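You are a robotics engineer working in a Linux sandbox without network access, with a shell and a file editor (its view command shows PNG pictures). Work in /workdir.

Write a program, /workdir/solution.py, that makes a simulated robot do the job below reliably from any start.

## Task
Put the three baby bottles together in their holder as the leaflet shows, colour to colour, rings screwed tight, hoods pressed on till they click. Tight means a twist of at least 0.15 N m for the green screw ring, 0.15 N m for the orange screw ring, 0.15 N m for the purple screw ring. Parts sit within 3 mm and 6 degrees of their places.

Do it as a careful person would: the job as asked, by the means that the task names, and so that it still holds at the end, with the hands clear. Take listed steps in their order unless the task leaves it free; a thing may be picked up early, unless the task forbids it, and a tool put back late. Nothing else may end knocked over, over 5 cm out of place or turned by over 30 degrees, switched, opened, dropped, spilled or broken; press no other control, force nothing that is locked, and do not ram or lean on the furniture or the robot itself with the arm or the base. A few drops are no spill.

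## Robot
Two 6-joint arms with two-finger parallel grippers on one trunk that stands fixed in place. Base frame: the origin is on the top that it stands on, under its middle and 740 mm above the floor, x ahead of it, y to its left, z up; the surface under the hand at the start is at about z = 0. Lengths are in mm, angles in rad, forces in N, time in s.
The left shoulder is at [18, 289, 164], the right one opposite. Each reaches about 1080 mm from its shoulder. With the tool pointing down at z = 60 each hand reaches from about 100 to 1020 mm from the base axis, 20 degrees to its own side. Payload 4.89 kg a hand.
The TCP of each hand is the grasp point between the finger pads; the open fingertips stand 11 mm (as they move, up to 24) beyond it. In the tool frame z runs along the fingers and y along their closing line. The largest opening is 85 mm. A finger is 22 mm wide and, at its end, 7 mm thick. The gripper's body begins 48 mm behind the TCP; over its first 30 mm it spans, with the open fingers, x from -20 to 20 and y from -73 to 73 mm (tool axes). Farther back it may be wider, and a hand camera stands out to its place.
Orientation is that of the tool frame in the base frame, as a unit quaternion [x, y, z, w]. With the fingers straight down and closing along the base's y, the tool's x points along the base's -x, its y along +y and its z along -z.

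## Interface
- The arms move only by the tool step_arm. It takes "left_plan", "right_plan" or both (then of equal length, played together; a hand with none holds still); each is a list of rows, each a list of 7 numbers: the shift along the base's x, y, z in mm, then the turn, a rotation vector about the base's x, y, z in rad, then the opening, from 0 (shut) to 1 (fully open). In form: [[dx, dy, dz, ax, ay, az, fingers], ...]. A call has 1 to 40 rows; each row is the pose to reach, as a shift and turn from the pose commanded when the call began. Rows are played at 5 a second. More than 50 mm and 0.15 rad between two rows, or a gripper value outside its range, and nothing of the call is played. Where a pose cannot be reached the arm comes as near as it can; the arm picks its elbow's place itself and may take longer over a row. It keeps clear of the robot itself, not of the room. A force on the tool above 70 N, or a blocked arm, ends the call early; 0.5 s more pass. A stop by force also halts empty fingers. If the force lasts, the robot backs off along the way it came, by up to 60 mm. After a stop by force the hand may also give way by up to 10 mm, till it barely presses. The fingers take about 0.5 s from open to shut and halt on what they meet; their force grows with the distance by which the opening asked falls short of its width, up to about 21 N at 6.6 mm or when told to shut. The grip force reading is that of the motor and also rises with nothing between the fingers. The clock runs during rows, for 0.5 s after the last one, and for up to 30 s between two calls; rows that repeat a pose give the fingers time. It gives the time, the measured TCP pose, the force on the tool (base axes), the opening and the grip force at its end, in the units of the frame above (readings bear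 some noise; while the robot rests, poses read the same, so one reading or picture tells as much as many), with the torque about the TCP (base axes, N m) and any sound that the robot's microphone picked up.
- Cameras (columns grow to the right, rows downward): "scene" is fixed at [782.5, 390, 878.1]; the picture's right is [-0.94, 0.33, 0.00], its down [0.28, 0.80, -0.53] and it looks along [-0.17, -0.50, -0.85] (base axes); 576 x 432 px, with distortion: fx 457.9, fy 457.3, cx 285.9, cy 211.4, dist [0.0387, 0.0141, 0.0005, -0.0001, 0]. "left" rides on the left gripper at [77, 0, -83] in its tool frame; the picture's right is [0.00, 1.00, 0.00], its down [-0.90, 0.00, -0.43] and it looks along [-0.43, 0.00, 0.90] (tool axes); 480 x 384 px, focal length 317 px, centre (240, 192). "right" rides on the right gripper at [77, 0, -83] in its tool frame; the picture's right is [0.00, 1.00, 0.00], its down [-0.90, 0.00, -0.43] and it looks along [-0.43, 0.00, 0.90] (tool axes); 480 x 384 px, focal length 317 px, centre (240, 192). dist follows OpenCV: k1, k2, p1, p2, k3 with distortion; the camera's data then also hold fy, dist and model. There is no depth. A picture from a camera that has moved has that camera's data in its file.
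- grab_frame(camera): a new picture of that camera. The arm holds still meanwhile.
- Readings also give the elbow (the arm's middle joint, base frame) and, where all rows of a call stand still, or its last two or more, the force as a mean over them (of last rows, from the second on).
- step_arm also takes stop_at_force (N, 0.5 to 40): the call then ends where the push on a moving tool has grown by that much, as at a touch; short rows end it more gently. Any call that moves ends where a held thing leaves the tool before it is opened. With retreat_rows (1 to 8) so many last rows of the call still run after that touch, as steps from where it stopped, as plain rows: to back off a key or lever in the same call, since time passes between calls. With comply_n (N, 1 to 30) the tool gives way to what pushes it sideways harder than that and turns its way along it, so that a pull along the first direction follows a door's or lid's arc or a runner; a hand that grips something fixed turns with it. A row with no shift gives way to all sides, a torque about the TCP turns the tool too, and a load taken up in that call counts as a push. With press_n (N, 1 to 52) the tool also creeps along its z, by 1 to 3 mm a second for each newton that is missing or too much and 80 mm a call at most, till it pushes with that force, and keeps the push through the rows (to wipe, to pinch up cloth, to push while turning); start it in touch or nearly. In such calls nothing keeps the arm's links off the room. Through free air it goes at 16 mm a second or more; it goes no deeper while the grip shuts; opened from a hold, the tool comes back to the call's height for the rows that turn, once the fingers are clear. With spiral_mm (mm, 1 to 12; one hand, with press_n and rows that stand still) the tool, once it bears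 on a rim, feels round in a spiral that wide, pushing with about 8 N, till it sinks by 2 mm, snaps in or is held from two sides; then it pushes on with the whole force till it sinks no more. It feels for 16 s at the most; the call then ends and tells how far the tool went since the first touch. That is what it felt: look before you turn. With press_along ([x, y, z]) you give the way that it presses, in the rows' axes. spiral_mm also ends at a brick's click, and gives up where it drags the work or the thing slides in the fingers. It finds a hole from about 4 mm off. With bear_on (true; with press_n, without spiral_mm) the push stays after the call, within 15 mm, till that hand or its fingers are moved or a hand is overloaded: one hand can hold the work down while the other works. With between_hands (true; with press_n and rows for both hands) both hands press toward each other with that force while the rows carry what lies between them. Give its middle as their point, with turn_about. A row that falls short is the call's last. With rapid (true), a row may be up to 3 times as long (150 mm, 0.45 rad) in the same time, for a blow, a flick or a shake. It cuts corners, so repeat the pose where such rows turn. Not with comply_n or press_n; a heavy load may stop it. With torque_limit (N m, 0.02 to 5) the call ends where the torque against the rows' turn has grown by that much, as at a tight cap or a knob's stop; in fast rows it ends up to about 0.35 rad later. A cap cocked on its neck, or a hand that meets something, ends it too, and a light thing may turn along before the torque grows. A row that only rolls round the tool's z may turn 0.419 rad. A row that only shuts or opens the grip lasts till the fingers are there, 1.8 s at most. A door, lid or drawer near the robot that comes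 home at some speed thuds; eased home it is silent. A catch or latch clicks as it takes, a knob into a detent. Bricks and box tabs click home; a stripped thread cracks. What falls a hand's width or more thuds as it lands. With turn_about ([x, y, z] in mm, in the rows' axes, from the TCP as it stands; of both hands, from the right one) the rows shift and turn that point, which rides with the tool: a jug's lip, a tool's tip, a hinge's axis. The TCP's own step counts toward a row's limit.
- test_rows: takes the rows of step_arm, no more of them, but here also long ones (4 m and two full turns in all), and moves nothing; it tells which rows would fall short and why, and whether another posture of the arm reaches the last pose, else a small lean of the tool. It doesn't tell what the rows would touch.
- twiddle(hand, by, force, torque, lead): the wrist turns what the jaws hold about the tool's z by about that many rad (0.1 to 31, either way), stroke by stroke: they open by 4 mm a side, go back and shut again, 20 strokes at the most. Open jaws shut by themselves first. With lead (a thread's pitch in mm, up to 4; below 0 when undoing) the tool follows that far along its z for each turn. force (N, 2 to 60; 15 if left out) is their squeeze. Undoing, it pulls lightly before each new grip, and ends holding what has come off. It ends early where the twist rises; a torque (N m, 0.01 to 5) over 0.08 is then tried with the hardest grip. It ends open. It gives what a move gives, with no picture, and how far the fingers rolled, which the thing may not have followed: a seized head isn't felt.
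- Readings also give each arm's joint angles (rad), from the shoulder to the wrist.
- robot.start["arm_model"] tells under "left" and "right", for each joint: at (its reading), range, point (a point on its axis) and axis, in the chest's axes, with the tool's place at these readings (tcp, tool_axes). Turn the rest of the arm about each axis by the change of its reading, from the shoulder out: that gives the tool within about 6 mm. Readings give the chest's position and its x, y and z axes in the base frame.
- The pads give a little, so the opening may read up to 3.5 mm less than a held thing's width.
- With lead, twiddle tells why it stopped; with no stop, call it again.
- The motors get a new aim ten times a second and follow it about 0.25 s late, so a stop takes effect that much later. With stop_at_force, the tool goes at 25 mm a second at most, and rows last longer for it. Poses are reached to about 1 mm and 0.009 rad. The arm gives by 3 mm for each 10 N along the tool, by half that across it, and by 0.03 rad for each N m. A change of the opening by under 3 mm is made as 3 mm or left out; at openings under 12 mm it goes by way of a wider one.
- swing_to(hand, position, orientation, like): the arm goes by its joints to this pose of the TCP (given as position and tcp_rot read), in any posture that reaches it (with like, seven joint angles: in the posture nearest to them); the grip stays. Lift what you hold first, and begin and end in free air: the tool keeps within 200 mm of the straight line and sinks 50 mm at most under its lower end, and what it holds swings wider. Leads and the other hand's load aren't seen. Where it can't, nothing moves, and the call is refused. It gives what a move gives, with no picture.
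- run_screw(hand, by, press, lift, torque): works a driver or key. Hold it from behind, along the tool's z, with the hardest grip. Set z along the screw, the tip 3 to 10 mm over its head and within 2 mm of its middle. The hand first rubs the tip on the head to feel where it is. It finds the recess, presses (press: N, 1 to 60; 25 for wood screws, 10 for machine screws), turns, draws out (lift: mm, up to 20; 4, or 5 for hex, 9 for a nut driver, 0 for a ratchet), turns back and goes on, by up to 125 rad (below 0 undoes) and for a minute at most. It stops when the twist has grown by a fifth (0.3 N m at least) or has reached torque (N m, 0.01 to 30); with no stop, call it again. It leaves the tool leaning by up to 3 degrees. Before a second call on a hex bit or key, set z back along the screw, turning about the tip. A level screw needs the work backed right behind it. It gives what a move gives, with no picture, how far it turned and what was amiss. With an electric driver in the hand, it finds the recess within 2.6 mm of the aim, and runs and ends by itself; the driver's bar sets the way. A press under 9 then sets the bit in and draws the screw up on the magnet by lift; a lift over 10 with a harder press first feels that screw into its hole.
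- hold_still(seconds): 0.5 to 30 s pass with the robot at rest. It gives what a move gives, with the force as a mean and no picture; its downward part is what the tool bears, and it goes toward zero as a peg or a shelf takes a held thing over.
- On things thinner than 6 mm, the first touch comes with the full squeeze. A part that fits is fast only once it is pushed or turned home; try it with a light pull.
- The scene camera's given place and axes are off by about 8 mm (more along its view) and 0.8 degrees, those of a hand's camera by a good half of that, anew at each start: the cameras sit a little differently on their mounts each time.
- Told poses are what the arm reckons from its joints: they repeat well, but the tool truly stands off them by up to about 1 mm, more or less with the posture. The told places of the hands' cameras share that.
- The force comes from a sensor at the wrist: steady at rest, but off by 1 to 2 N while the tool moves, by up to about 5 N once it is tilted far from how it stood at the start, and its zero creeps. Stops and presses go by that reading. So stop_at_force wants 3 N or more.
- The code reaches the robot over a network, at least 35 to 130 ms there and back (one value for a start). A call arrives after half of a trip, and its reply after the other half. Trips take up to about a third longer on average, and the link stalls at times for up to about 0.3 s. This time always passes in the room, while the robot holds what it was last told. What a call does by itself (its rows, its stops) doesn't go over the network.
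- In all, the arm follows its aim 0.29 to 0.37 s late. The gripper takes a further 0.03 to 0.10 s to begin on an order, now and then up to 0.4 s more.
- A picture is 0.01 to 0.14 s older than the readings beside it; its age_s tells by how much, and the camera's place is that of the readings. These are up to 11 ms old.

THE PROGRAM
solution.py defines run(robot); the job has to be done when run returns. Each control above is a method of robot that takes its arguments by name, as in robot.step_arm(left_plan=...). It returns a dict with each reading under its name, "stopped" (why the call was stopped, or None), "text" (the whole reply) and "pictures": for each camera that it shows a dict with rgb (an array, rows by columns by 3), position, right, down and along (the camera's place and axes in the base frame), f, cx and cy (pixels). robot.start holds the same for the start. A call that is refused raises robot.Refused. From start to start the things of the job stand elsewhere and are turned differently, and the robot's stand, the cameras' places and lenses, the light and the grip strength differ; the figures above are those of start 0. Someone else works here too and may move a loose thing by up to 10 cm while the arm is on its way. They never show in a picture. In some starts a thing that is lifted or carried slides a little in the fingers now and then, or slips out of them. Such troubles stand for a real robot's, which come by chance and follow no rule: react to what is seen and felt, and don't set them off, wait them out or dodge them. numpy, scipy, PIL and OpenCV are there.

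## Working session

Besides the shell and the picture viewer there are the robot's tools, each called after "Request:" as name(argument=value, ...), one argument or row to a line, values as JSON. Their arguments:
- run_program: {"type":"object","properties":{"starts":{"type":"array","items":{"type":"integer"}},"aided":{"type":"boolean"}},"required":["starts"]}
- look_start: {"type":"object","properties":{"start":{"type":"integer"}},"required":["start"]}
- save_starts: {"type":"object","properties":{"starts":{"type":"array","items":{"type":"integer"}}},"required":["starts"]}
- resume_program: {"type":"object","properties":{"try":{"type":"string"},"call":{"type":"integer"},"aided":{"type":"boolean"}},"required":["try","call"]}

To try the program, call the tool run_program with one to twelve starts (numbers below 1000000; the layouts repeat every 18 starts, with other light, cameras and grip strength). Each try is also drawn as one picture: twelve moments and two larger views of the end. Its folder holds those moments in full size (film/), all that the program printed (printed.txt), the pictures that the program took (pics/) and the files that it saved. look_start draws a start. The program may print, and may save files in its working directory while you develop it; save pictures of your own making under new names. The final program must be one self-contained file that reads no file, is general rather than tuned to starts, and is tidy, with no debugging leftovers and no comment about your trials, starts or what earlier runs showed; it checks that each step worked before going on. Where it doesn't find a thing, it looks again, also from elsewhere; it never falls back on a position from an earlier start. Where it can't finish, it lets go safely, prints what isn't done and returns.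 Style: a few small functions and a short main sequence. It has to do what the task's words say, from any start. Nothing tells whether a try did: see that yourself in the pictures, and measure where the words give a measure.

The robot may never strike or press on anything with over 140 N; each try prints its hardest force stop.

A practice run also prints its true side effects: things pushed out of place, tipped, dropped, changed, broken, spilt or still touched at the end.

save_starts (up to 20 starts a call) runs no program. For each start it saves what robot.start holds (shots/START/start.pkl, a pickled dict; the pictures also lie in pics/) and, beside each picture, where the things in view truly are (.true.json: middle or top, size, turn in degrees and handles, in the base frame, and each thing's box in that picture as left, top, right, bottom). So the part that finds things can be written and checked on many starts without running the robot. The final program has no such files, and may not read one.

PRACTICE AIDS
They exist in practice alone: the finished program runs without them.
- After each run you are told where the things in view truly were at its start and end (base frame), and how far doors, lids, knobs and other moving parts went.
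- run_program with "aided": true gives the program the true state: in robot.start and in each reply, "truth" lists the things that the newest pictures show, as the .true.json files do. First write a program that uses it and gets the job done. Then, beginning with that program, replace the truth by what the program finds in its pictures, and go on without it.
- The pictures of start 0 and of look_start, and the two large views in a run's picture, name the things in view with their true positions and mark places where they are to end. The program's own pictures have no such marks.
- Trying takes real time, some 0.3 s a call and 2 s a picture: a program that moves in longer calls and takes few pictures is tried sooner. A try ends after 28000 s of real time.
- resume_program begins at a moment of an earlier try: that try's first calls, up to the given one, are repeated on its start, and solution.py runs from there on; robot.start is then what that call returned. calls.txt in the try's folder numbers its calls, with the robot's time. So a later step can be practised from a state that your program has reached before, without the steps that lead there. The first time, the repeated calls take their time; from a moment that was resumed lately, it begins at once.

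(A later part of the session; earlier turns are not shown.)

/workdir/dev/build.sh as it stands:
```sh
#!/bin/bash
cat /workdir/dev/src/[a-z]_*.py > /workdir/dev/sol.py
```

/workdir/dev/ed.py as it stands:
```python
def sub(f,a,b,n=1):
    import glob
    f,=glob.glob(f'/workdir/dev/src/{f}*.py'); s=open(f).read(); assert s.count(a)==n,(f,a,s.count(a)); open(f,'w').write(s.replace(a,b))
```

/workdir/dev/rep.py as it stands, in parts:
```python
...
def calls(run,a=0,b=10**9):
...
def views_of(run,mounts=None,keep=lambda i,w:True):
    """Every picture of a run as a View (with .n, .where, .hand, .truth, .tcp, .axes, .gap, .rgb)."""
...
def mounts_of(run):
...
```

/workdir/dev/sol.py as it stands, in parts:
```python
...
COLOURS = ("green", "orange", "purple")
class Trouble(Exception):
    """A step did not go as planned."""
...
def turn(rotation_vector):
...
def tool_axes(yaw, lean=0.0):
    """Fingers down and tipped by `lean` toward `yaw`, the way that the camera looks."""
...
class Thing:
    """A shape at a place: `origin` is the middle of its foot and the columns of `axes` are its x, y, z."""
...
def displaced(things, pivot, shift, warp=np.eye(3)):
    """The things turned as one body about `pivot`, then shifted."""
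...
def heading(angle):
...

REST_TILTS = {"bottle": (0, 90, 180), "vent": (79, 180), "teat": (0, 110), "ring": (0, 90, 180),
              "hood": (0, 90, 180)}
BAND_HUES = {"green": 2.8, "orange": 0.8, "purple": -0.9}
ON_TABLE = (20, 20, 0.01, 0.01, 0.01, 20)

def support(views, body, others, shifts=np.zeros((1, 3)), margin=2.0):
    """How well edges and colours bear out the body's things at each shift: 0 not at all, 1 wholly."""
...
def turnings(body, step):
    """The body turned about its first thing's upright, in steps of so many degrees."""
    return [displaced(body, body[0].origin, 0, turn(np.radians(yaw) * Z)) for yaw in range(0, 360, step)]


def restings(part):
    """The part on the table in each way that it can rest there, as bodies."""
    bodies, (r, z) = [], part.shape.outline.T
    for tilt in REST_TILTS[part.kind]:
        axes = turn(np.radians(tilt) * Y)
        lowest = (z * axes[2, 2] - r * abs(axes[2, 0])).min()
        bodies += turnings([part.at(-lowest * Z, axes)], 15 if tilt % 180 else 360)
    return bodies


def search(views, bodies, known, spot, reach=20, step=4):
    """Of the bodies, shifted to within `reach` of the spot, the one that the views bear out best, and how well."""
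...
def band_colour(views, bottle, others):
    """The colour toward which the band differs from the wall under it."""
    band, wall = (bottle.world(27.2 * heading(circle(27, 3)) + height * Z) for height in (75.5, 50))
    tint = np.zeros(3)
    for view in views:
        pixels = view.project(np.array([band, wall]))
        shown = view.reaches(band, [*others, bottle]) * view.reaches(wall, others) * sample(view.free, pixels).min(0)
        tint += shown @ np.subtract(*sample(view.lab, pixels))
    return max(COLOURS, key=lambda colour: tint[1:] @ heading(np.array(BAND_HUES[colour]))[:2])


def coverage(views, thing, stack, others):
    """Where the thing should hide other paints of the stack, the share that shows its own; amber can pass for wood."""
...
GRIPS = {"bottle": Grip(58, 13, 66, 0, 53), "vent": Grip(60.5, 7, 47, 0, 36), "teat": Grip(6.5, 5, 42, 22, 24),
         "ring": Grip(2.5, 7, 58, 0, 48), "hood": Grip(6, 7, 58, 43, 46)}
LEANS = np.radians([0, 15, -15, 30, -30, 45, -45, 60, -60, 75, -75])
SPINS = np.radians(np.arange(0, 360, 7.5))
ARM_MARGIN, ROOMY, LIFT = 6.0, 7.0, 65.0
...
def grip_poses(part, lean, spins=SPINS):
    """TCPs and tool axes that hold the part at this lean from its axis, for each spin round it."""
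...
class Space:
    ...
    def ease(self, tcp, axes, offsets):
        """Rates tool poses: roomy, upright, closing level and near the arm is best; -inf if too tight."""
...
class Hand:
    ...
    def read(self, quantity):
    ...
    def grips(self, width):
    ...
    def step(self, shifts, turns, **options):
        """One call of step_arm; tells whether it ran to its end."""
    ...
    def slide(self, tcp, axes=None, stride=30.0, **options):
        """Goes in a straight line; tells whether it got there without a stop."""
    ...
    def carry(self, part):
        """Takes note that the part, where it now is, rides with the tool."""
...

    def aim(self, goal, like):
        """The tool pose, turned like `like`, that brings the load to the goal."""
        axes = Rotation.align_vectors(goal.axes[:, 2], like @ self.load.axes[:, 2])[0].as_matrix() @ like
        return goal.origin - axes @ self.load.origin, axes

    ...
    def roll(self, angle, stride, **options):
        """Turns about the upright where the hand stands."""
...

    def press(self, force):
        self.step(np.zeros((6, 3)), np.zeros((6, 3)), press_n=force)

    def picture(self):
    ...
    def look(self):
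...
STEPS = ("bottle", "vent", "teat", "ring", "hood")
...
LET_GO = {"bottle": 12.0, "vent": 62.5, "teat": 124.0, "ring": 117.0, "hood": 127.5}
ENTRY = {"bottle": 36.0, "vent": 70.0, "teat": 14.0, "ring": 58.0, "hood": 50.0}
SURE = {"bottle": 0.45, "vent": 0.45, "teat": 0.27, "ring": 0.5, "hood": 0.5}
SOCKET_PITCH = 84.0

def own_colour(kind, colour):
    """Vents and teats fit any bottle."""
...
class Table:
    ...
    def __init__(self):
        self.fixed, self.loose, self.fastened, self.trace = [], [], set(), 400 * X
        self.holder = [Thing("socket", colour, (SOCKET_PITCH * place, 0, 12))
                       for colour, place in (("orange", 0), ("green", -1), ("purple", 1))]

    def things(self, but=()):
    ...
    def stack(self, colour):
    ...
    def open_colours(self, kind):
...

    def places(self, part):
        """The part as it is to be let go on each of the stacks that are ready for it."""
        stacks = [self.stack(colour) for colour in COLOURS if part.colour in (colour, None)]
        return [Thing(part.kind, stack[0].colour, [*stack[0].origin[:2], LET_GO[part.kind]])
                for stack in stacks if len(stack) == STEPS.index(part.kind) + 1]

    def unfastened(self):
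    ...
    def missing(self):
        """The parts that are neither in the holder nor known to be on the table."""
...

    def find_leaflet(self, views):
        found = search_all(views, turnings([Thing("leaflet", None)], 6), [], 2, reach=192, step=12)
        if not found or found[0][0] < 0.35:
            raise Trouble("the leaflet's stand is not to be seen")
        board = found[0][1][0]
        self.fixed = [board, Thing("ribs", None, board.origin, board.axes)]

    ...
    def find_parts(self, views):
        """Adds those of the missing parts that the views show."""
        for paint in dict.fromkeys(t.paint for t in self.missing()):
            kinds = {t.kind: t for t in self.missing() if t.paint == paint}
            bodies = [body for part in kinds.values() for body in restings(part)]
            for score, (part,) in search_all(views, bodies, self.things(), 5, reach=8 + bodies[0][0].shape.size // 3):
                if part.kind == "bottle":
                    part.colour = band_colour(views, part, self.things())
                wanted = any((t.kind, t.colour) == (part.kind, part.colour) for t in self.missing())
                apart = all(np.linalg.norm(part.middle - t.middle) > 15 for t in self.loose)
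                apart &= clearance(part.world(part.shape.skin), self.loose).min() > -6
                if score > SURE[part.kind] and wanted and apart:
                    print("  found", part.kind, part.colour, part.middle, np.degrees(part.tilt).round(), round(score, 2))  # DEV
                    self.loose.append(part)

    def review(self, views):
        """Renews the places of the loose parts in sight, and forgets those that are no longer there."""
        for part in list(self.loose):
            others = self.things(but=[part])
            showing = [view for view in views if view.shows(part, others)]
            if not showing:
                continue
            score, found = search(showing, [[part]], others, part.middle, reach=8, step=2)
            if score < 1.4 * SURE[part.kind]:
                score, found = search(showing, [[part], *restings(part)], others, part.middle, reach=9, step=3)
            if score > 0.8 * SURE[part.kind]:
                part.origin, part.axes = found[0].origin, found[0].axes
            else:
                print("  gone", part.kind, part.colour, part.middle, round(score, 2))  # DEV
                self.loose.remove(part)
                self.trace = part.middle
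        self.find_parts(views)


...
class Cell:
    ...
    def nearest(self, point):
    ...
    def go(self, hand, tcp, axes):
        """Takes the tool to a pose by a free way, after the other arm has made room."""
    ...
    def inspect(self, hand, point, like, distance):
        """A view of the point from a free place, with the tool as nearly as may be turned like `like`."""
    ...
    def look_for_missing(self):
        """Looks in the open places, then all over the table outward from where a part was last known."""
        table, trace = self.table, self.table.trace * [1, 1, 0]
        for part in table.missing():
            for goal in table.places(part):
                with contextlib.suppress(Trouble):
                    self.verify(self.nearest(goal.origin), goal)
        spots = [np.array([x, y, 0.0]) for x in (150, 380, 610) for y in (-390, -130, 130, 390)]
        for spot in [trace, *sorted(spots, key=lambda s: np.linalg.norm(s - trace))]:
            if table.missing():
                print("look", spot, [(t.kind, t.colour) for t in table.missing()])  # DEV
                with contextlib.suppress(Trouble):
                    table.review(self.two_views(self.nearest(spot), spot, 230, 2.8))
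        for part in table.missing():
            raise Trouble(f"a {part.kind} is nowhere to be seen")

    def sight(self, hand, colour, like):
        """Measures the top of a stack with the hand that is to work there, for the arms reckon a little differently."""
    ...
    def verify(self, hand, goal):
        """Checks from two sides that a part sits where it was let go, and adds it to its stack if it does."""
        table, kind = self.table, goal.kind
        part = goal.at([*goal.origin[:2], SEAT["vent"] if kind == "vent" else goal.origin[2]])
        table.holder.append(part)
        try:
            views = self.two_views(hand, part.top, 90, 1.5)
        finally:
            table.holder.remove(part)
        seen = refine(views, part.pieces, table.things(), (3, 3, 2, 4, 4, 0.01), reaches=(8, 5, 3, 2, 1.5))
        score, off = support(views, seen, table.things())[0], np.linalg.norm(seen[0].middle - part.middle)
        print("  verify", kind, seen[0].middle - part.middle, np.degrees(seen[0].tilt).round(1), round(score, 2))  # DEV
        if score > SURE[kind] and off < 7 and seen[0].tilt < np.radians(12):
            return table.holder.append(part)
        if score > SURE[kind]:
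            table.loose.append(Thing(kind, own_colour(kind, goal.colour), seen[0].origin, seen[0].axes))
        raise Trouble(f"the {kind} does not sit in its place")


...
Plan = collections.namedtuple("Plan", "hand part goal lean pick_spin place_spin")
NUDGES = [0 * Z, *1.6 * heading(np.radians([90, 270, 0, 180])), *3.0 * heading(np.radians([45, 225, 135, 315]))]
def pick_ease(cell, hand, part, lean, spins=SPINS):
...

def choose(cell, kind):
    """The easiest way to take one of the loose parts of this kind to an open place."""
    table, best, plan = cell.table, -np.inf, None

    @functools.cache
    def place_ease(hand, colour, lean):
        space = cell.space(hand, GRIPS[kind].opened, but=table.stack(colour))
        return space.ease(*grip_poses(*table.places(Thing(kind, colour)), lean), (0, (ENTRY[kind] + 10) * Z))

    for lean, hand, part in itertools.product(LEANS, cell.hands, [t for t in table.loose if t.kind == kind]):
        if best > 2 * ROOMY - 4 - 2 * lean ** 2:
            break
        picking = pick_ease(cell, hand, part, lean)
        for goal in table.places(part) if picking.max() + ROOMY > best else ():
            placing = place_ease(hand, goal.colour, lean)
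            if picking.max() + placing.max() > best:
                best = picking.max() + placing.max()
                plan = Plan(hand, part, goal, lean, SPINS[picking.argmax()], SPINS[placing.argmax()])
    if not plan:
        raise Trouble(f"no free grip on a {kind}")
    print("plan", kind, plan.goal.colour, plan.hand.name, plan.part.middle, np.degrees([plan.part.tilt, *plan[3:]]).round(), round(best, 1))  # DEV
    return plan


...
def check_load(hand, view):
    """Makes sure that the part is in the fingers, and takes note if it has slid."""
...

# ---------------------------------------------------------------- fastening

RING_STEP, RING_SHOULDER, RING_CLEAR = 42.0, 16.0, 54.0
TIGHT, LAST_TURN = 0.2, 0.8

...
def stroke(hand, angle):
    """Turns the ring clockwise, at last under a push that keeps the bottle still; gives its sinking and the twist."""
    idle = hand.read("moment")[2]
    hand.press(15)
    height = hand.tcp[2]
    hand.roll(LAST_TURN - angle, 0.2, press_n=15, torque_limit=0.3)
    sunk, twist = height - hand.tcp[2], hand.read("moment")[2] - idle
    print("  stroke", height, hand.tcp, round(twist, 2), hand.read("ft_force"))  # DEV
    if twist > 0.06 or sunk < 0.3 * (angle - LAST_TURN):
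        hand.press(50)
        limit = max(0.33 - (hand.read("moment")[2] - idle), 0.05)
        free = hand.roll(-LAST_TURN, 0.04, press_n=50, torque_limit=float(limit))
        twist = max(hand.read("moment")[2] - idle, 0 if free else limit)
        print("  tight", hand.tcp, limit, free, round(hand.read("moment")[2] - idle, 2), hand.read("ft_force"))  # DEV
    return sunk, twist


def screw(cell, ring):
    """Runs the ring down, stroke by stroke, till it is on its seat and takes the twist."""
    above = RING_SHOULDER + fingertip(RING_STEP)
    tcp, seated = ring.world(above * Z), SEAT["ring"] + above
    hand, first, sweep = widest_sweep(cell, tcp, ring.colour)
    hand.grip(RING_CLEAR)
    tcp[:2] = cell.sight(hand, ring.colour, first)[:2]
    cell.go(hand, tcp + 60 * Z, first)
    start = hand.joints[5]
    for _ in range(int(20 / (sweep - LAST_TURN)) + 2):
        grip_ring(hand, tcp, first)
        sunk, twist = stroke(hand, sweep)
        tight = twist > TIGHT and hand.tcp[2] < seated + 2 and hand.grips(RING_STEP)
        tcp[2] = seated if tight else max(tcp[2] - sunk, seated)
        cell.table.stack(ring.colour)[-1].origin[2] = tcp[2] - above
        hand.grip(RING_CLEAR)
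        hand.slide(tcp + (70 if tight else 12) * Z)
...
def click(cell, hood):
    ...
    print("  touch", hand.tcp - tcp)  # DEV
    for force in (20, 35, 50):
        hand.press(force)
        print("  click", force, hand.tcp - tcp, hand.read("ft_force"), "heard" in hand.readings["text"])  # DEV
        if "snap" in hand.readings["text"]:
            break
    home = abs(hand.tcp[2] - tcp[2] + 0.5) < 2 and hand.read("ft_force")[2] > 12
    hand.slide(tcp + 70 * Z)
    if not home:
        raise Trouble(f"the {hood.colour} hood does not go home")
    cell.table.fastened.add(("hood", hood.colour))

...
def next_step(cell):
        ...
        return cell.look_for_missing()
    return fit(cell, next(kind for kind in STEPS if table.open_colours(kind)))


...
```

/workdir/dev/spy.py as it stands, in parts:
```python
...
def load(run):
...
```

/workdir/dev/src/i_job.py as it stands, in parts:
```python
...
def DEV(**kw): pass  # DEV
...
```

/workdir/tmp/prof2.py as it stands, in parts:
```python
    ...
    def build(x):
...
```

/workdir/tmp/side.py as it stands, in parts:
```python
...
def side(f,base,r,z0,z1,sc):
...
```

View /workdir/tmp/o.png

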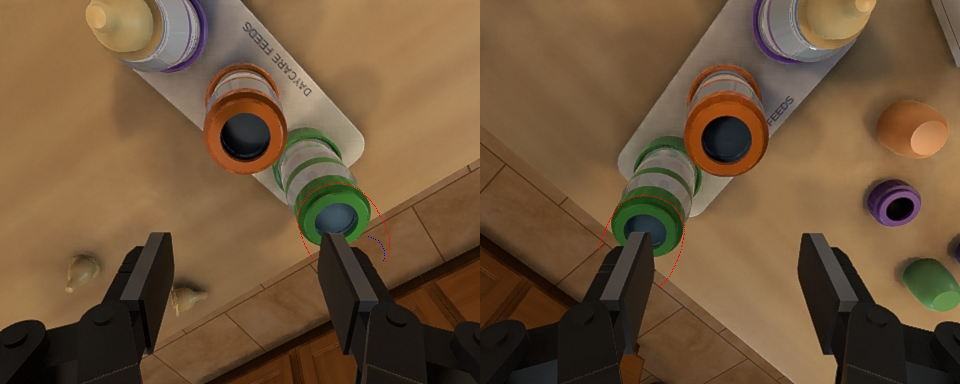

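```bash
cd /workdir; cp -r dev/src tmp/src_021; python - <<'E'
import sys; sys.path.insert(0,'dev')
from ed import sub
# --- finding
sub('d','''REST_TILTS = {"bottle": (0, 90, 180), "vent": (79, 180), "teat": (0, 110), "ring": (0, 90, 180),
              "hood": (0, 90, 180)}''','''REST_TILTS = {"bottle": (0, 90), "vent": (79, 180), "teat": (0, 110), "ring": (0, 90, 180), "hood": (0, 90, 180)}''')
sub('d','''def restings(part):
    """The part on the table in each way that it can rest there, as bodies."""
    bodies, (r, z) = [], part.shape.outline.T
    for tilt in REST_TILTS[part.kind]:
        axes = turn(np.radians(tilt) * Y)
        lowest = (z * axes[2, 2] - r * abs(axes[2, 0])).min()
        bodies += turnings([part.at(-lowest * Z, axes)], 15 if tilt % 180 else 360)
    return bodies
''','''def laid(part, tilt):
    """The part on the table, tilted by so many degrees."""
    axes, (r, z) = turn(np.radians(tilt) * Y), part.shape.outline.T
    return part.at(-(z * axes[2, 2] - r * abs(axes[2, 0])).min() * Z, axes)


def restings(part):
    """The part on the table in each way that it can rest there, as bodies."""
    return [body for tilt in REST_TILTS[part.kind] for body in turnings([laid(part, tilt)], 15 if tilt % 180 else 360)]
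''')
sub('d','''    """The colour toward which the band differs from the wall under it."""''','''    """The colour toward which the band differs from the wall under it; a known one stays unless the views gainsay it."""''')
sub('d','''    return max(COLOURS, key=lambda colour: tint[1:] @ heading(np.array(BAND_HUES[colour]))[:2])''',
'''    return max(COLOURS, key=lambda c: tint[1:] @ heading(np.array(BAND_HUES[c]))[:2] + 100 * (c == bottle.colour))''')
sub('d','''ON_TABLE = (20''','''ON_TABLE = (20''')
# --- table
sub('g','''        self.fixed, self.loose, self.fastened, self.trace = [], [], set(), 400 * X
''','''        self.fixed, self.loose, self.letdowns, self.fastened, self.trace = [], [], [], set(), 400 * X
''')
sub('g','''                if part.kind == "bottle":
                    part.colour = band_colour(views, part, self.things())
''','''                if part.kind == "bottle":
                    part.colour = band_colour(views, Thing("bottle", None, part.origin, part.axes), self.things())
                doubt = sum(t.kind == part.kind and np.linalg.norm(part.middle - t.middle) < 20 for t in self.letdowns)
''')
sub('g','''if score > SURE[part.kind] and wanted and apart:''','''if score > SURE[part.kind] + 0.1 * doubt and wanted and apart:''')
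sub('g','''                score, found = search(showing, [[part], *restings(part)], others, part.middle, reach=9, step=3)
            if score > 0.8 * SURE[part.kind]:
                part.origin, part.axes = found[0].origin, found[0].axes
            else:
                print("  gone", part.kind, part.colour, part.middle, round(score, 2))  # DEV
                self.loose.remove(part)
                self.trace = part.middle
        self.find_parts(views)
''','''                rival = search(showing, restings(part), others, part.middle, reach=9, step=3)
                score, found = rival if rival[0] > score + 0.1 else (score, found)
            if score < 0.8 * SURE[part.kind]:
                print("  gone", part.kind, part.colour, part.middle, round(score, 2))  # DEV
                self.forget(part)
                continue
            part.origin, part.axes = found[0].origin, found[0].axes
            if part.kind == "bottle":
                part.colour = band_colour(showing, part, others)
        self.find_parts(views)

    def forget(self, part):
        """Strikes off a loose part that is not what it seemed; its like must show more plainly there from now on."""
        self.loose.remove(part)
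        self.letdowns.append(part)
        self.trace = part.middle
''')
# --- cell
sub('h','''        print("  verify", kind, seen[0].middle - part.middle, np.degrees(seen[0].tilt).round(1), round(score, 2))  # DEV
        if score > SURE[kind] and off < 7 and seen[0].tilt < np.radians(12):
            return table.holder.append(part)
        if score > SURE[kind]:
''','''        there = score > SURE[kind] and coverage(views, seen[0], table.stack(goal.colour), table.things()) > 0.5
        print("  verify", kind, seen[0].middle - part.middle, np.degrees(seen[0].tilt).round(1), round(score, 2), round(coverage(views, seen[0], table.stack(goal.colour), table.things()), 2))  # DEV
        if there and off < 7 and seen[0].tilt < np.radians(12):
            return table.holder.append(part)
        if there:
''')
E
cat dev/src/i_job.py | head -5
```

```text
# ---------------------------------------------------------------- fitting a part

Plan = collections.namedtuple("Plan", "hand part goal lean pick_spin place_spin")
```

```bash
cd /workdir; python - <<'E'
import sys; sys.path.insert(0,'dev')
from ed import sub
sub('d','''displaced(body, body[0].origin, 0, turn(np.radians(yaw) * Z))''','''displaced(body, body[0].middle, 0, turn(np.radians(yaw) * Z))''')
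sub('f','''    def press(self, force):
        self.step(np.zeros((6, 3)), np.zeros((6, 3)), press_n=force)
''','''    def press(self, force, angle=0.0):
        """Pushes along the fingers and, once the push stands, turns about the upright."""
        self.step(np.zeros((6, 3)), np.outer([0, 0, 0, 1, 1, 1], angle * Z), press_n=force)
''')
sub('g','''ENTRY = {"bottle": 36.0, "vent": 70.0, "teat": 14.0, "ring": 58.0, "hood": 50.0}
''','''ENTRY = {"bottle": 36.0, "vent": 70.0, "teat": 14.0, "ring": 58.0, "hood": 50.0}
SLACK = {"bottle": 12.0, "vent": 6.0, "teat": 3.5, "ring": 3.0, "hood": 3.5}
''')
sub('g','''    def places(self, part):
        """The part as it is to be let go on each of the stacks that are ready for it."""
        stacks = [self.stack(colour) for colour in COLOURS if part.colour in (colour, None)]
        return [Thing(part.kind, stack[0].colour, [*stack[0].origin[:2], LET_GO[part.kind]])
                for stack in stacks if len(stack) == STEPS.index(part.kind) + 1]
''','''    def places(self, kind):
        """A part of the kind as it is to be let go on each of the stacks that are ready for it."""
        return [Thing(kind, stack[0].colour, [*stack[0].origin[:2], LET_GO[kind]])
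                for stack in map(self.stack, COLOURS) if len(stack) == STEPS.index(kind) + 1]

    def in_line(self, part):
        """The things straight under the part, or in its place."""
        return [t for t in (*self.holder, *self.loose) if np.linalg.norm((t.middle - part.middle)[:2]) < 10]
''')
sub('h','''        for part in table.missing():
            for goal in table.places(part):
                with contextlib.suppress(Trouble):
                    self.verify(self.nearest(goal.origin), goal)
''','''        for goal in [goal for kind in STEPS for goal in table.places(kind)]:
            if table.lacks(goal):
                with contextlib.suppress(Trouble):
                    self.verify(self.nearest(goal.origin), goal)
''')
sub('g','''    def find_leaflet(self''','''    def lacks(self, part):
        return any((t.kind, t.colour) == (part.kind, own_colour(part.kind, part.colour)) for t in self.missing())

    def find_leaflet(self''')
sub('g','''                wanted = any((t.kind, t.colour) == (part.kind, part.colour) for t in self.missing())
''','')
sub('g','''doubt and wanted and apart''','''doubt and apart and self.lacks(part)''')
s=open('dev/src/i_job.py').read()
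a=s.index('def choose('); b=s.index('# ---------------------------------------------------------------- fastening')
s=s[:a]+'''def place_ease(cell, hand, goal, lean):
    space = cell.space(hand, GRIPS[goal.kind].opened, but=cell.table.in_line(goal))
    return space.ease(*grip_poses(goal, lean), (0, (ENTRY[goal.kind] + 10) * Z))


def choose(cell, parts, goals, leans):
    """The easiest way to take one of the parts to one of the goals, colour to colour."""
    best, plan = -np.inf, None
    for lean, hand in itertools.product(leans, cell.hands):
        picking = {part: pick_ease(cell, hand, part, lean) for part in parts}
        if max(ease.max() for ease in picking.values()) + ROOMY - 2 > best:
            placing = {goal: place_ease(cell, hand, goal, lean) for goal in goals}
            for part, goal in itertools.product(parts, goals):
                if part.colour in (None, goal.colour) and picking[part].max() + placing[goal].max() > best:
                    best = picking[part].max() + placing[goal].max()
                    plan = Plan(hand, part, goal, lean, SPINS[picking[part].argmax()], SPINS[placing[goal].argmax()])
    if not plan:
        for part in parts:
            cell.table.forget(part)
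        raise Trouble(f"no free grip on a {parts[0].kind}")
    print("plan", plan.part.kind, plan.goal.colour, plan.hand.name, plan.part.middle, np.degrees([plan.part.tilt, *plan[3:]]).round(), round(best, 1))  # DEV
    return plan


def grip_pose(cell, plan, view):
    """The planned grip on the part as the view shows it."""
    hand, part = plan.hand, plan.part
    cell.table.review([view])
    if (part not in cell.table.loose or part.colour not in (None, plan.goal.colour)
            or pick_ease(cell, hand, part, plan.lean, np.array([plan.pick_spin])) == -np.inf):
        raise Trouble(f"things at the {part.kind} are not as they were")
    return grip_poses(part, plan.lean, plan.pick_spin)


def pick(cell, plan):
    """Looks at the part twice on the way to it, grips it and lifts it."""
    hand, part, grip = plan.hand, plan.part, GRIPS[plan.part.kind]
    hand.grip(grip.opened)
    like = grip_poses(part, plan.lean, plan.pick_spin)[1]
    tcp, axes = grip_pose(cell, plan, cell.inspect(hand, part.middle, like, 130))
    cell.go(hand, tcp - 70 * axes[:, 2], axes)
    tcp, axes = grip_pose(cell, plan, hand.look())
    hand.slide(tcp - 55 * axes[:, 2], axes)
    if hand.slide(tcp, axes, 5, stop_at_force=8):
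        hand.grip(grip.closed)
    print("  gripped", hand.gap, hand.read("grasp_force"))  # DEV
    if not hand.grips(grip.width):
        hand.grip(grip.opened)
        hand.slide(tcp - 70 * axes[:, 2], axes)
        cell.table.forget(part)
        raise Trouble(f"the fingers did not close on the {part.kind}")
    cell.table.loose.remove(part)
    hand.carry(part)
    hand.slide(hand.tcp + LIFT * Z, stride=15)
    hand.check_load()


def lower(hand, tcp, axes):
    """Lowers the load gently to the pose, or till it meets something; tells how far short it stays."""
    if hand.tcp[2] < tcp[2] + 15 or hand.slide(tcp + 12 * Z, axes, 5, stop_at_force=6):
        hand.slide(tcp - 1 * Z, axes, 2, stop_at_force=5)
    print("  lowered", hand.tcp - tcp, hand.read("ft_force"), hand.gap)  # DEV
    return hand.tcp[2] - tcp[2]


def let_go(hand, rise):
    hand.grip(GRIPS[hand.load.kind].opened)
    hand.load = None
    hand.slide(hand.tcp + rise * Z, stride=15)


def place(cell, hand, goal, like):
    """Sets the load on its stack; where it catches on a rim, tries again a little to each side."""
    table, short = cell.table, ENTRY[goal.kind] - 5
    tcp, axes = hand.aim(goal, like)
    cell.go(hand, tcp + (short + 15) * Z, axes)
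    if support([hand.look()], table.holder, [*table.fixed, *table.loose, hand.held]) < 0.3:
        raise Trouble("the holder is not where it was")
    for nudge in NUDGES:
        hand.slide(tcp + nudge + (short + 5) * Z, axes)
        hand.check_load()
        short = lower(hand, tcp + nudge, axes)
        if short < SLACK[goal.kind]:
            return let_go(hand, ENTRY[goal.kind] + 10)
    hand.slide(tcp + (ENTRY[goal.kind] + 10) * Z, axes, 10)
    raise Trouble(f"the {goal.kind} does not go into its place")


def fit(cell, parts):
    """Takes one of these parts of a kind to its place."""
    plan = choose(cell, parts, cell.table.places(parts[0].kind), LEANS)
    hand, goal = plan.hand, plan.goal
    like = grip_poses(goal, plan.lean, plan.place_spin)[1]
    goal.origin[:2] = cell.sight(hand, goal.colour, like if goal.kind != "vent" else tool_axes(plan.place_spin))[:2]
    pick(cell, plan)
    place(cell, hand, goal, like)
    cell.table.trace = goal.origin
    cell.verify(hand, goal)


def turn_over(cell, part):
    """Lays a part that stands on its head on its side, from where it can be fitted."""
    lying = laid(part, 90)
    lying.origin[:2] += (part.middle - lying.middle)[:2]
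    plan = choose(cell, [part], [goal for goal, in turnings([lying], 45)], np.pi - LEANS[3:9])
    pick(cell, plan)
    set_down(cell, plan.hand, plan.goal, grip_poses(plan.goal, plan.lean, plan.place_spin)[1])


def set_down(cell, hand, spot, like):
    tcp, axes = hand.aim(spot, like)
    cell.go(hand, tcp + LIFT * Z, axes)
    lower(hand, tcp, axes)
    let_go(hand, LIFT)
    cell.table.loose.append(spot)


def free_hands(cell):
    """Puts what a hand still holds back where it came from, or notes where it was lost."""
    for hand in cell.hands:
        if hand.holding:
            set_down(cell, hand, *hand.source)
        elif hand.load:
            cell.table.trace, hand.load = hand.tcp, None


'''+s[b:]
open('dev/src/i_job.py','w').write(s)
sub('f','''    def aim(self''','''    def check_load(self):
        print("  load", self.gap, self.read("grasp_force"))  # DEV
        if not self.holding:
            raise Trouble(f"the {self.load.kind} has left the fingers")

    def aim(self''')
sub('i','TIGHT, LAST_TURN = 0.2, 0.8','TIGHT, LAST_TURN = 0.25, 0.6')
sub('i','''        hand.press(50)
        limit = max(0.33 - (hand.read("moment")[2] - idle), 0.05)
        free = hand.roll(-LAST_TURN, 0.04, press_n=50, torque_limit=float(limit))
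        twist = max(hand.read("moment")[2] - idle, 0 if free else limit)
        print("  tight", hand.tcp, limit, free, round(hand.read("moment")[2] - idle, 2), hand.read("ft_force"))  # DEV
''','''        for _ in range(15):
            hand.press(50, -LAST_TURN / 15)
            twist = hand.read("moment")[2] - idle
            print("  tight", hand.tcp, round(twist, 2), hand.read("ft_force"))  # DEV
            if twist > TIGHT:
                break
''')
sub('i','hand.tcp[2] < seated + 2 and','hand.tcp[2] < seated + 2.5 and')
sub('i','''    for force in (20, 35, 50):
        hand.press(force)
        print("  click", force, hand.tcp - tcp, hand.read("ft_force"), "heard" in hand.readings["text"])  # DEV
        if "snap" in hand.readings["text"]:
            break
    home = abs(hand.tcp[2] - tcp[2] + 0.5) < 2 and hand.read("ft_force")[2] > 12
    hand.slide(tcp + 70 * Z)
    if not home:
        raise''','''    for force in (20, 35, 50):
        hand.press(force)
        print("  click", force, hand.tcp - tcp, hand.read("ft_force"), "heard" in hand.readings["text"])  # DEV
        if "snap" in hand.readings["text"]:
            break
    home = "snap" in hand.readings["text"] or (abs(hand.tcp[2] - tcp[2] + 1) < 2.5 and hand.read("ft_force")[2] > 40)
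    hand.slide(tcp + 70 * Z)
    if not home:
        cell.table.holder.remove(hood)
        raise''')
sub('i','''    return fit(cell, next(kind for kind in STEPS if table.open_colours(kind)))
''','''    kind = next(kind for kind in STEPS if table.open_colours(kind))
    parts = [t for t in table.loose if t.kind == kind]
    for part in parts:
        if part.tilt > np.radians(150):
            return turn_over(cell, part)
    return fit(cell, parts)
''')
E
bash dev/build.sh; cd dev; python -c "import sol"; grep -n "places(" sol.py
```

```text
845:    def places(self, kind):
1020:        for goal in [goal for kind in STEPS for goal in table.places(kind)]:
1165:    plan = choose(cell, parts, cell.table.places(parts[0].kind), LEANS)
```

```bash
cd /workdir; cat > dev/final.sh <<'E'
#!/bin/bash
# builds the self-contained program
bash /workdir/dev/build.sh
grep -v '# DEV$' /workdir/dev/sol.py | python3 -c "
import sys,re
s=sys.stdin.read()
print(re.sub(r'\n{4,}','\n\n\n',s),end='')" > /workdir/dev/final.py
E
bash dev/final.sh; cd dev; python -c "import final"; cp wrap.py ../solution.py
```

```text
(no output)
```

Request:
run_program(
  starts=[9,10,11],
  aided=true,
)

```text
start 9: the program ran to its end; ended at 1106 s after 562 calls; force stops 0; side effects: none; picture: runs/022_start9/film.png
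truly, at the start (base frame, mm): bottle holder middle [389.0, 19.0, 19.0], turned -103.0 degrees; green banded bottle middle [219.0, 373.0, 55.0], turned -88.0 degrees; vent tube middle [291.0, 309.0, 11.0], turned 84.0 degrees; rubber teat middle [661.0, -109.0, 22.0], turned -174.0 degrees; orange banded bottle middle [528.0, -94.0, 55.0], turned -143.0 degrees; vent tube middle [265.0, 253.0, 11.0], turned -169.0 degrees; rubber teat middle [599.0, -151.0, 22.0], turned -134.0 degrees; purple banded bottle middle [591.0, -7.0, 55.0], turned -133.0 degrees; vent tube middle [183.0, 282.0, 11.0], turned -85.0 degrees; rubber teat middle [96.0, 96.0, 22.0], turned 120.0 degrees; green screw ring middle [362.0, 225.0, 11.0], turned 60.0 degrees; green bottle hood middle [117.0, 230.0, 23.0], turned 135.0 degrees; orange screw ring middle [211.0, 205.0, 11.0], turned -127.0 degrees; orange bottle hood middle [145.0, 173.0, 23.0], turned 135.0 degrees; purple screw ring middle [187.0, 131.0, 11.0], turned 135.0 degrees; purple bottle hood middle [63.0, 194.0, 23.0], turned -47.0 degrees
truly, at the end (base frame, mm): bottle holder middle [390.0, 18.0, 19.0], turned -103.0 degrees; green banded bottle middle [414.0, 99.0, 67.0], turned 138.0 degrees; orange banded bottle middle [395.0, 17.0, 67.0], turned -179.0 degrees; purple banded bottle middle [376.0, -65.0, 67.0], turned -171.0 degrees; green screw ring middle [414.0, 99.0, 122.0], turned 172.0 degrees; green bottle hood middle [414.0, 99.0, 150.0], turned 50.0 degrees; orange screw ring middle [395.0, 17.0, 122.0], turned -46.0 degrees; orange bottle hood middle [395.0, 17.0, 150.0], turned 135.0 degrees; purple screw ring middle [376.0, -65.0, 122.0], turned -130.0 degrees; purple bottle hood middle [376.0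, -65.0, 150.0], turned -129.0 degrees; bottle set leaflet middle [177.0, -231.0, 133.0], turned 123.0 degrees
TROUBLE the vent has left the fingers
TROUBLE the teat has left the fingers
All three bottles are put together.
 cpu 186

start 10: the program ran to its end; ended at 1002 s after 513 calls; force stops 0; side effects: none; picture: runs/022_start10/film.png
truly, at the start (base frame, mm): bottle holder middle [507.0, -107.0, 19.0], turned -108.0 degrees; green banded bottle middle [667.0, 249.0, 55.0], turned 54.0 degrees; vent tube middle [674.0, 144.0, 11.0], turned 46.0 degrees; rubber teat middle [668.0, -338.0, 22.0], turned 172.0 degrees; orange banded bottle middle [662.0, -261.0, 55.0], turned 167.0 degrees; vent tube middle [614.0, 150.0, 11.0], turned 130.0 degrees; rubber teat middle [546.0, -361.0, 22.0], turned 175.0 degrees; purple banded bottle middle [648.0, -434.0, 55.0], turned 163.0 degrees; vent tube middle [574.0, 259.0, 11.0], turned -123.0 degrees; rubber teat middle [402.0, 89.0, 22.0], turned -128.0 degrees; green screw ring middle [540.0, 110.0, 11.0], turned -180.0 degrees; green bottle hood middle [495.0, 230.0, 23.0], turned 90.0 degrees; orange screw ring middle [540.0, 170.0, 11.0], turned -180.0 degrees; orange bottle hood middle [475.0, 170.0, 23.0], turned 90.0 degrees; purple screw ring middle [475.0, 110.0, 11.0], turned -180.0 degrees; purple bottle hood middle [435.0, 230.0, 23.0], turned -90.0 degrees
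truly, at the end (base frame, mm): bottle holder middle [508.0, -108.0, 19.0], turned -108.0 degrees; green banded bottle middle [539.0, -30.0, 67.0], turned 3.0 degrees; orange banded bottle middle [512.0, -110.0, 67.0], turned -178.0 degrees; purple banded bottle middle [486.0, -190.0, 67.0], turned -132.0 degrees; green screw ring middle [539.0, -30.0, 122.0], turned -60.0 degrees; green bottle hood middle [539.0, -30.0, 150.0], turned 33.0 degrees; orange screw ring middle [512.0, -110.0, 122.0], turned -83.0 degrees; orange bottle hood middle [512.0, -110.0, 150.0], turned 52.0 degrees; purple screw ring middle [486.0, -190.0, 122.0], turned -90.0 degrees; purple bottle hood middle [486.0, -190.0, 150.0], turned -124.0 degrees
TROUBLE the fingers did not close on the teat
All three bottles are put together.
 cpu 178

start 11: the program ran to its end; ended at 1575 s after 731 calls; force stops 0; side effects: none; picture: runs/022_start11/film.png
truly, at the start (base frame, mm): bottle holder middle [519.0, -60.0, 19.0], turned 15.0 degrees; green banded bottle middle [663.0, 253.0, 55.0], turned -177.0 degrees; vent tube middle [663.0, 109.0, 11.0], turned 42.0 degrees; rubber teat middle [644.0, -359.0, 22.0], turned -176.0 degrees; orange banded bottle middle [622.0, -434.0, 55.0], turned -176.0 degrees; vent tube middle [612.0, 137.0, 11.0], turned 137.0 degrees; rubber teat middle [562.0, -327.0, 22.0], turned 155.0 degrees; purple banded bottle middle [623.0, -238.0, 55.0], turned 15.0 degrees; vent tube middle [581.0, 255.0, 11.0], turned -126.0 degrees; rubber teat middle [399.0, 80.0, 22.0], turned 41.0 degrees; green screw ring middle [540.0, 110.0, 11.0], turned -180.0 degrees; green bottle hood middle [495.0, 230.0, 23.0], turned 90.0 degrees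; orange screw ring middle [540.0, 170.0, 11.0], turned 90.0 degrees; orange bottle hood middle [475.0, 170.0, 23.0], turned 90.0 degrees; purple screw ring middle [472.0, 105.0, 11.0], turned -172.0 degrees; purple bottle hood middle [432.0, 255.0, 23.0], turned -92.0 degrees
truly, at the end (base frame, mm): bottle holder middle [519.0, -60.0, 19.0], turned 15.0 degrees; green banded bottle middle [436.0, -78.0, 67.0], turned 148.0 degrees; vent tube middle [613.0, 117.0, 11.0], turned -117.0 degrees; rubber teat middle [644.0, -359.0, 22.0], turned -176.0 degrees; orange banded bottle middle [517.0, -56.0, 67.0], turned 98.0 degrees; vent tube middle [436.0, -78.0, 89.0], turned -45.0 degrees; rubber teat middle [562.0, -327.0, 22.0], turned 155.0 degrees; purple banded bottle middle [599.0, -35.0, 67.0], turned 34.0 degrees; vent tube middle [516.0, -55.0, 89.0], turned 69.0 degrees; rubber teat middle [399.0, 80.0, 22.0], turned 41.0 degrees; green screw ring middle [540.0, 109.0, 11.0], turned -179.0 degrees; green bottle hood middle [495.0, 230.0, 23.0], turned 90.0 degrees; orange screw ring middle [540.0, 170.0, 11.0], turned 90.0 degrees; orange bottle hood middle [475.0, 170.0, 23.0], turned 90.0 degrees; purple screw ring middle [472.0, 105.0, 11.0], turned -172.0 degrees; purple bottle hood middle [432.0, 255.0, 23.0], turned -92.0 degrees
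TROUBLE stopped in row 4 (left hand): the held thing left the tool; the commanded pose is now the measured one
TROUBLE the vent has left the fingers
TROUBLE the fingers did not close on the vent
TROUBLE the fingers did not close on the vent
TROUBLE the fingers did not close on the vent
TROUBLE the fingers did not close on the vent
TROUBLE a vent is nowhere to be seen
TROUBLE no free grip on a vent
Stopped, as a vent is nowhere to be seen. Not done: fit the purple vent, fit the green teat, fit the orange teat, fit the purple teat, fit the green ring, fit the orange ring, fit the purple ring, fit the green hood, fit the orange hood, fit the purple hood.
 cpu 223
```

```bash
cd /workdir; grep -v "holder \[" runs/022_start11/dev.txt | cut -c1-170 | sed -n '18,130p'; grep -n "tight\|stroke" runs/022_start9/dev.txt | head -30
```

```text
plan bottle green left [663.1 252.9  55. ] [  0.   0.   0. 322.] 10.8
  gripped 53.6 30.2
  load 53.6 30.9
  load 53.6 30.8
  lowered [0.1 0.  0. ] [0.2 0.4 2.2] 53.6
  verify bottle [-0.5 -0.5  1.7] 0.1 0.7 0.93
plan bottle purple right [ 623.4 -237.9   55. ] [ 0.  0.  7. 22.] 10.8
  gripped 53.2 30.2
  load 53.2 30.3
  load 52.8 30.3
  [93] next_step/fit/place/lower/slide/step: stopped in row 7 (right hand): the force on the tool changed by as much as was asked []
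  lowered [-0.2 -0.5  3.7] [0.5 0.  0.4] 52.8
  verify bottle [-0.3 -0.3  1.3] 0.2 0.75 0.92
plan bottle orange right [ 623.4 -434.2   55. ] [  0. -30. 112.  22.] 6.3
  gripped 53.2 30.8
  load 53.2 30.9
  load 53.2 30.9
  lowered [0.2 0.1 0.1] [ 0.6 -0.6  3.8] 53.2
  verify bottle [-0.6  0.3  1.3] 0.1 0.7 0.95
plan vent green left [611.5 135.5  11.8] [ 79.  45.   0. 300.] 8.8
  gripped 36.1 30.6
  load 36.1 30.8
  load 36.1 31.1
  lowered [-0.2 -0.5 -0.3] [-1.2  0.5  1.5] 36.1
  verify vent [ 1.8 -1.7  1.5] 3.7 0.89 0.98
plan vent orange left [663.  109.   11.8] [ 79.  45.   0. 322.] 8.6
  gripped 36.1 30.3
  load 36.1 30.9
  [159] next_step/fit/place/go/follow/step: stopped in row 4 (left hand): the held thing left the tool []
TROUBLE stopped in row 4 (left hand): the held thing left the tool; the commanded pose is now the measured one
  verify vent [0. 0. 0.] 0.0 0.25 0.0
  verify vent [0. 0. 0.] 0.0 0.27 0.0
look [653.  147.1   0. ] [('vent', None)]
  found vent None [612.7 116.2  11.8] 79.0 0.81
plan vent orange left [580.3 254.9  11.8] [ 79. -60. 180.   7.] 8.4
  gripped 36.1 31.0
  [183] next_step/fit/pick/slide/step: stopped in row 5 (left hand): the held thing left the tool []
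  load 0.0 23.9
TROUBLE the vent has left the fingers
  verify vent [0. 0. 0.] 0.0 0.24 0.0
  verify vent [0. 0. 0.] 0.0 0.27 0.0
look [539.1 254.8   0. ] [('vent', None)]
  found vent None [635.4 213.6  11.8] 79.0 0.79
plan vent orange left [635.4 213.6  11.8] [ 79.  45.   0. 322.] 8.7
  gripped 36.1 30.5
  load 36.1 30.9
  load 36.1 30.8
  lowered [ 0.2  0.4 -0.4] [-0.3  0.6  1.2] 36.1
  verify vent [0.8 1.  1.3] 3.3 0.89 0.96
plan vent purple left [612.8 115.3  11.8] [ 79. -45. 180.   7.] 0.2
  [228] next_step/fit/pick/slide/step: stopped in row 11 (left hand): the force on the tool changed by as much as was asked []
  gripped 47.1 0.2
TROUBLE the fingers did not close on the vent
  verify vent [0. 0. 0.] 0.0 0.28 0.0
look [612.8 115.9   0. ] [('vent', None)]
  found vent None [612.8 116.4  11.8] 79.0 0.77
plan vent purple left [612.8 116.4  11.8] [ 79. -45. 180.   7.] -0.3
  [248] next_step/fit/pick/slide/step: stopped in row 10 (left hand): the force on the tool changed by as much as was asked []
  gripped 47.1 0.4
TROUBLE the fingers did not close on the vent
  verify vent [0. 0. 0.] 0.0 0.3 0.0
look [613.9 115.7   0. ] [('vent', None)]
  found vent None [613.  116.1  11.8] 79.0 0.78
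plan vent purple left [613.  116.1  11.8] [ 79. -45. 180.   7.] 0.2
  [268] next_step/fit/pick/slide/step: stopped in row 11 (left hand): the force on the tool changed by as much as was asked []
  gripped 47.1 0.6
TROUBLE the fingers did not close on the vent
  verify vent [0. 0. 0.] 0.0 0.29 0.0
look [613.8 116.    0. ] [('vent', None)]
  found vent None [612.8 116.2  11.8] 79.0 0.77
plan vent purple left [612.8 116.2  11.8] [ 79. -45. 180.   7.] 0.2
  [288] next_step/fit/pick/slide/step: stopped in row 11 (left hand): the force on the tool changed by as much as was asked []
  gripped 47.1 0.3
TROUBLE the fingers did not close on the vent
  verify vent [0. 0. 0.] 0.0 0.29 0.0
look [613.2 116.2   0. ] [('vent', None)]
look [610. 130.   0.] [('vent', None)]
look [380. 130.   0.] [('vent', None)]
look [ 610. -130.    0.] [('vent', None)]
look [610. 390.   0.] [('vent', None)]
look [ 380. -130.    0.] [('vent', None)]
look [380. 390.   0.] [('vent', None)]
look [150. 130.   0.] [('vent', None)]
look [ 610. -390.    0.] [('vent', None)]
look [ 150. -130.    0.] [('vent', None)]
  gone ring purple [473.1 106.6  11. ] 0.0
  found ring purple [471.6 105.4  11. ] 0.0 0.79
look [150. 390.   0.] [('vent', None)]
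look [ 380. -390.    0.] [('vent', None)]
look [ 150. -390.    0.] [('vent', None)]
TROUBLE a vent is nowhere to be seen
  verify vent [0. 0. 0.] 0.0 0.29 0.0
look [473.1 106.6   0. ] [('vent', None)]
  found vent None [592.3 128.1  37. ] 180.0 0.64
TROUBLE no free grip on a vent
  verify vent [0. 0. 0.] 0.0 0.25 0.0
look [592.3 128.1   0. ] [('vent', None)]
look [610. 130.   0.] [('vent', None)]
look [380. 130.   0.] [('vent', None)]
  found vent None [557.5 129.   11.8] 79.0 0.51
plan vent purple left [557.5 129.   11.8] [ 79.  45.   0. 330.] 8.7
  gone vent None [557.5 129.   11.8] 0.23
TROUBLE things at the vent are not as they were
  verify vent [0. 0. 0.] 0.0 0.27 0.0
look [557.5 129.    0. ] [('vent', None)]
look [610. 130.   0.] [('vent', None)]
look [380. 130.   0.] [('vent', None)]
look [ 610. -130.    0.] [('vent', None)]
look [610. 390.   0.] [('vent', None)]
look [ 380. -130.    0.] [('vent', None)]
look [380. 390.   0.] [('vent', None)]
look [150. 130.   0.] [('vent', None)]
look [ 150. -130.    0.] [('vent', None)]
118:  stroke 155.3 [393.5  18.4 152. ] 0.0 [ 0.1  1.5 13.9]
120:  stroke 152.3 [393.2  18.2 148.8] 0.09 [-0.4  0.7 14.2]
121:  tight [393.5  17.4 148.5] 0.07 [-8.7  4.6 49.4]
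122:  tight [393.6  17.4 148.5] 0.12 [-8.6  5.4 50.1]
123:  tight [393.6  17.4 148.4] 0.21 [-7.2  6.6 49.8]
124:  tight [393.4  17.8 148.4] 0.2 [-6.4  4.4 49.3]
125:  tight [393.8  17.5 148.4] 0.21 [-7.3  6.8 51. ]
126:  tight [393.6  17.8 148.4] 0.18 [-6.5  4.8 49.6]
127:  tight [393.8  17.5 148.4] 0.2 [-5.1  6.1 49.6]
128:  tight [393.8  17.6 148.4] 0.17 [-4.9  6.8 49.9]
129:  tight [394.   17.6 148.4] 0.18 [-4.7  7.2 49.6]
130:  tight [394.4  17.4 148.7] 0.24 [-5.1  6.7 49.8]
131:  tight [394.6  17.5 148.7] 0.22 [-4.8  6.7 50.4]
132:  tight [394.6  17.5 148.7] 0.21 [-3.1  6.1 51.2]
133:  tight [394.7  17.4 148.7] 0.16 [-1.8  5.1 50.6]
134:  tight [394.7  17.3 148.7] 0.24 [-2.4  5.9 50.8]
135:  tight [394.8  17.2 148.7] 0.31 [-4.8  7.1 49.5]
146:  stroke 156.1 [414.1 100.1 152.4] 0.02 [-3.3  1.5 14. ]
148:  stroke 152.4 [413.2 100.2 148.8] 0.14 [-4.1  0.9 15. ]
149:  tight [413.3  99.8 148.6] 0.19 [-12.1   3.   48.6]
150:  tight [413.2  99.7 148.5] 0.24 [-12.4   4.1  52.5]
151:  tight [413.5  99.2 148.5] 0.27 [-12.6   4.7  52.1]
174:  stroke 155.6 [374.4 -63.6 152.1] 0.04 [-1.2  0.4 15.1]
176:  stroke 152.1 [375.2 -64.  148.7] 0.13 [-1.2  2.5 14.7]
177:  tight [375.3 -64.4 148.6] 0.12 [-8.1  5.2 48.4]
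178:  tight [375.5 -64.5 148.6] 0.14 [-8.2  6.6 50.3]
179:  tight [375.6 -64.5 148.6] 0.19 [-8.5  7.  50.4]
180:  tight [375.6 -64.3 148.5] 0.17 [-8.5  6.2 49.9]
181:  tight [375.5 -64.2 148.5] 0.2 [-6.1  6.  49.3]
182:  tight [375.8 -64.3 148.5] 0.15 [-7.8  5.4 49. ]
```

```bash
cd /workdir; grep -h "tight" runs/022_start10/dev.txt | awk '{print $(NF-3), $(NF-4)}' | tr '\n' ' '; echo; python - <<'E'
import sys; sys.path.insert(0,'dev')
from rep import *
log=spy.load('022_start9')
print([(i,l[3].split('/')[-2]) for i,l in enumerate(log) if 'stroke' in l[3]][:12])
V=views_of('022_start11',mounts_of('022_start11'),lambda i,w: 220<i<229)
print([(v.n,v.where) for v in V])
cv2.imwrite('tmp/o.png',np.hstack([v.rgb[:,:,::-1] for v in V][-2:]))
calls('022_start11',222,232)
E
```

```text
0.1 148.3] 0.12 148.2] 0.2 148.2] 0.24 148.2] 0.2 148.2] 0.18 148.2] 0.19 148.2] 0.21 148.2] 0.16 148.2] 0.27 148.2] 0.19 148.2] [-10.1 0.24 0.27 148.1] 0.14 148.4] 0.19 148.4] 0.21 148.4] 0.23 148.3] 0.22 148.3] 0.18 148.2] 0.17 148.3] 0.27 148.2] 
[(344, 'press'), (345, 'roll'), (351, 'press'), (352, 'roll'), (353, 'press'), (354, 'press'), (355, 'press'), (356, 'press'), (357, 'press'), (358, 'press'), (359, 'press'), (360, 'press')]
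[(221, 'run/next_step/fit/sight/inspect/look/picture'), (224, 'run/next_step/fit/pick/inspect/look/picture'), (226, 'run/next_step/fit/pick/look/picture')]
222 next_step/fit/pick/grip/step l 1 {} cpu0.5 465.9 [619.5, -33.1, 167.1] 47.1 [-0.2, 0.3, 0.2] 
223 next_step/fit/pick/inspect/go/follow/step l 9 {} cpu0.0 468.4 [560.2, 146.7, 127.5] 47.1 [0.6, 0.1, 1.1] 
224 next_step/fit/pick/inspect/look/picture l 0 {'camera': 'left'} cpu0.0 None None None None 
225 next_step/fit/pick/go/follow/step l 2 {} cpu0.2 469.9 [539.8, 158.6, 89.6] 47.1 [0.7, 0.2, 0.8] 
226 next_step/fit/pick/look/picture l 0 {'camera': 'left'} cpu0.0 None None None None 
227 next_step/fit/pick/slide/step l 1 {} cpu0.2 471.0 [547.8, 153.9, 77.9] 47.1 [0.3, 0.5, 1.0] 
228 next_step/fit/pick/slide/step l 12 {'stop_at_force': 8} cpu0.0 473.8 [567.4, 142.7, 45.7] 47.1 [0.6, 0.3, 2.4] stopped in row 11 (left hand): the force on the tool changed by as much as was asked; the commanded pose now lies on the row's line, as far along as the tool got
229 next_step/fit/pick/grip/step l 1 {} cpu0.0 474.8 [566.6, 143.3, 45.6] 47.5 [0.8, -0.5, 3.6] 
230 next_step/fit/pick/slide/step l 2 {} cpu0.0 475.9 [540.8, 158.6, 88.7] 47.1 [0.2, 0.5, 0.4] 
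231 next_step/look_for_missing/verify/two_views/inspect/go/follow/step l 11 {} cpu0.0 478.9 [619.2, -48.6, 216.1] 47.1 [-0.2, 0.4, 0.2] 
```

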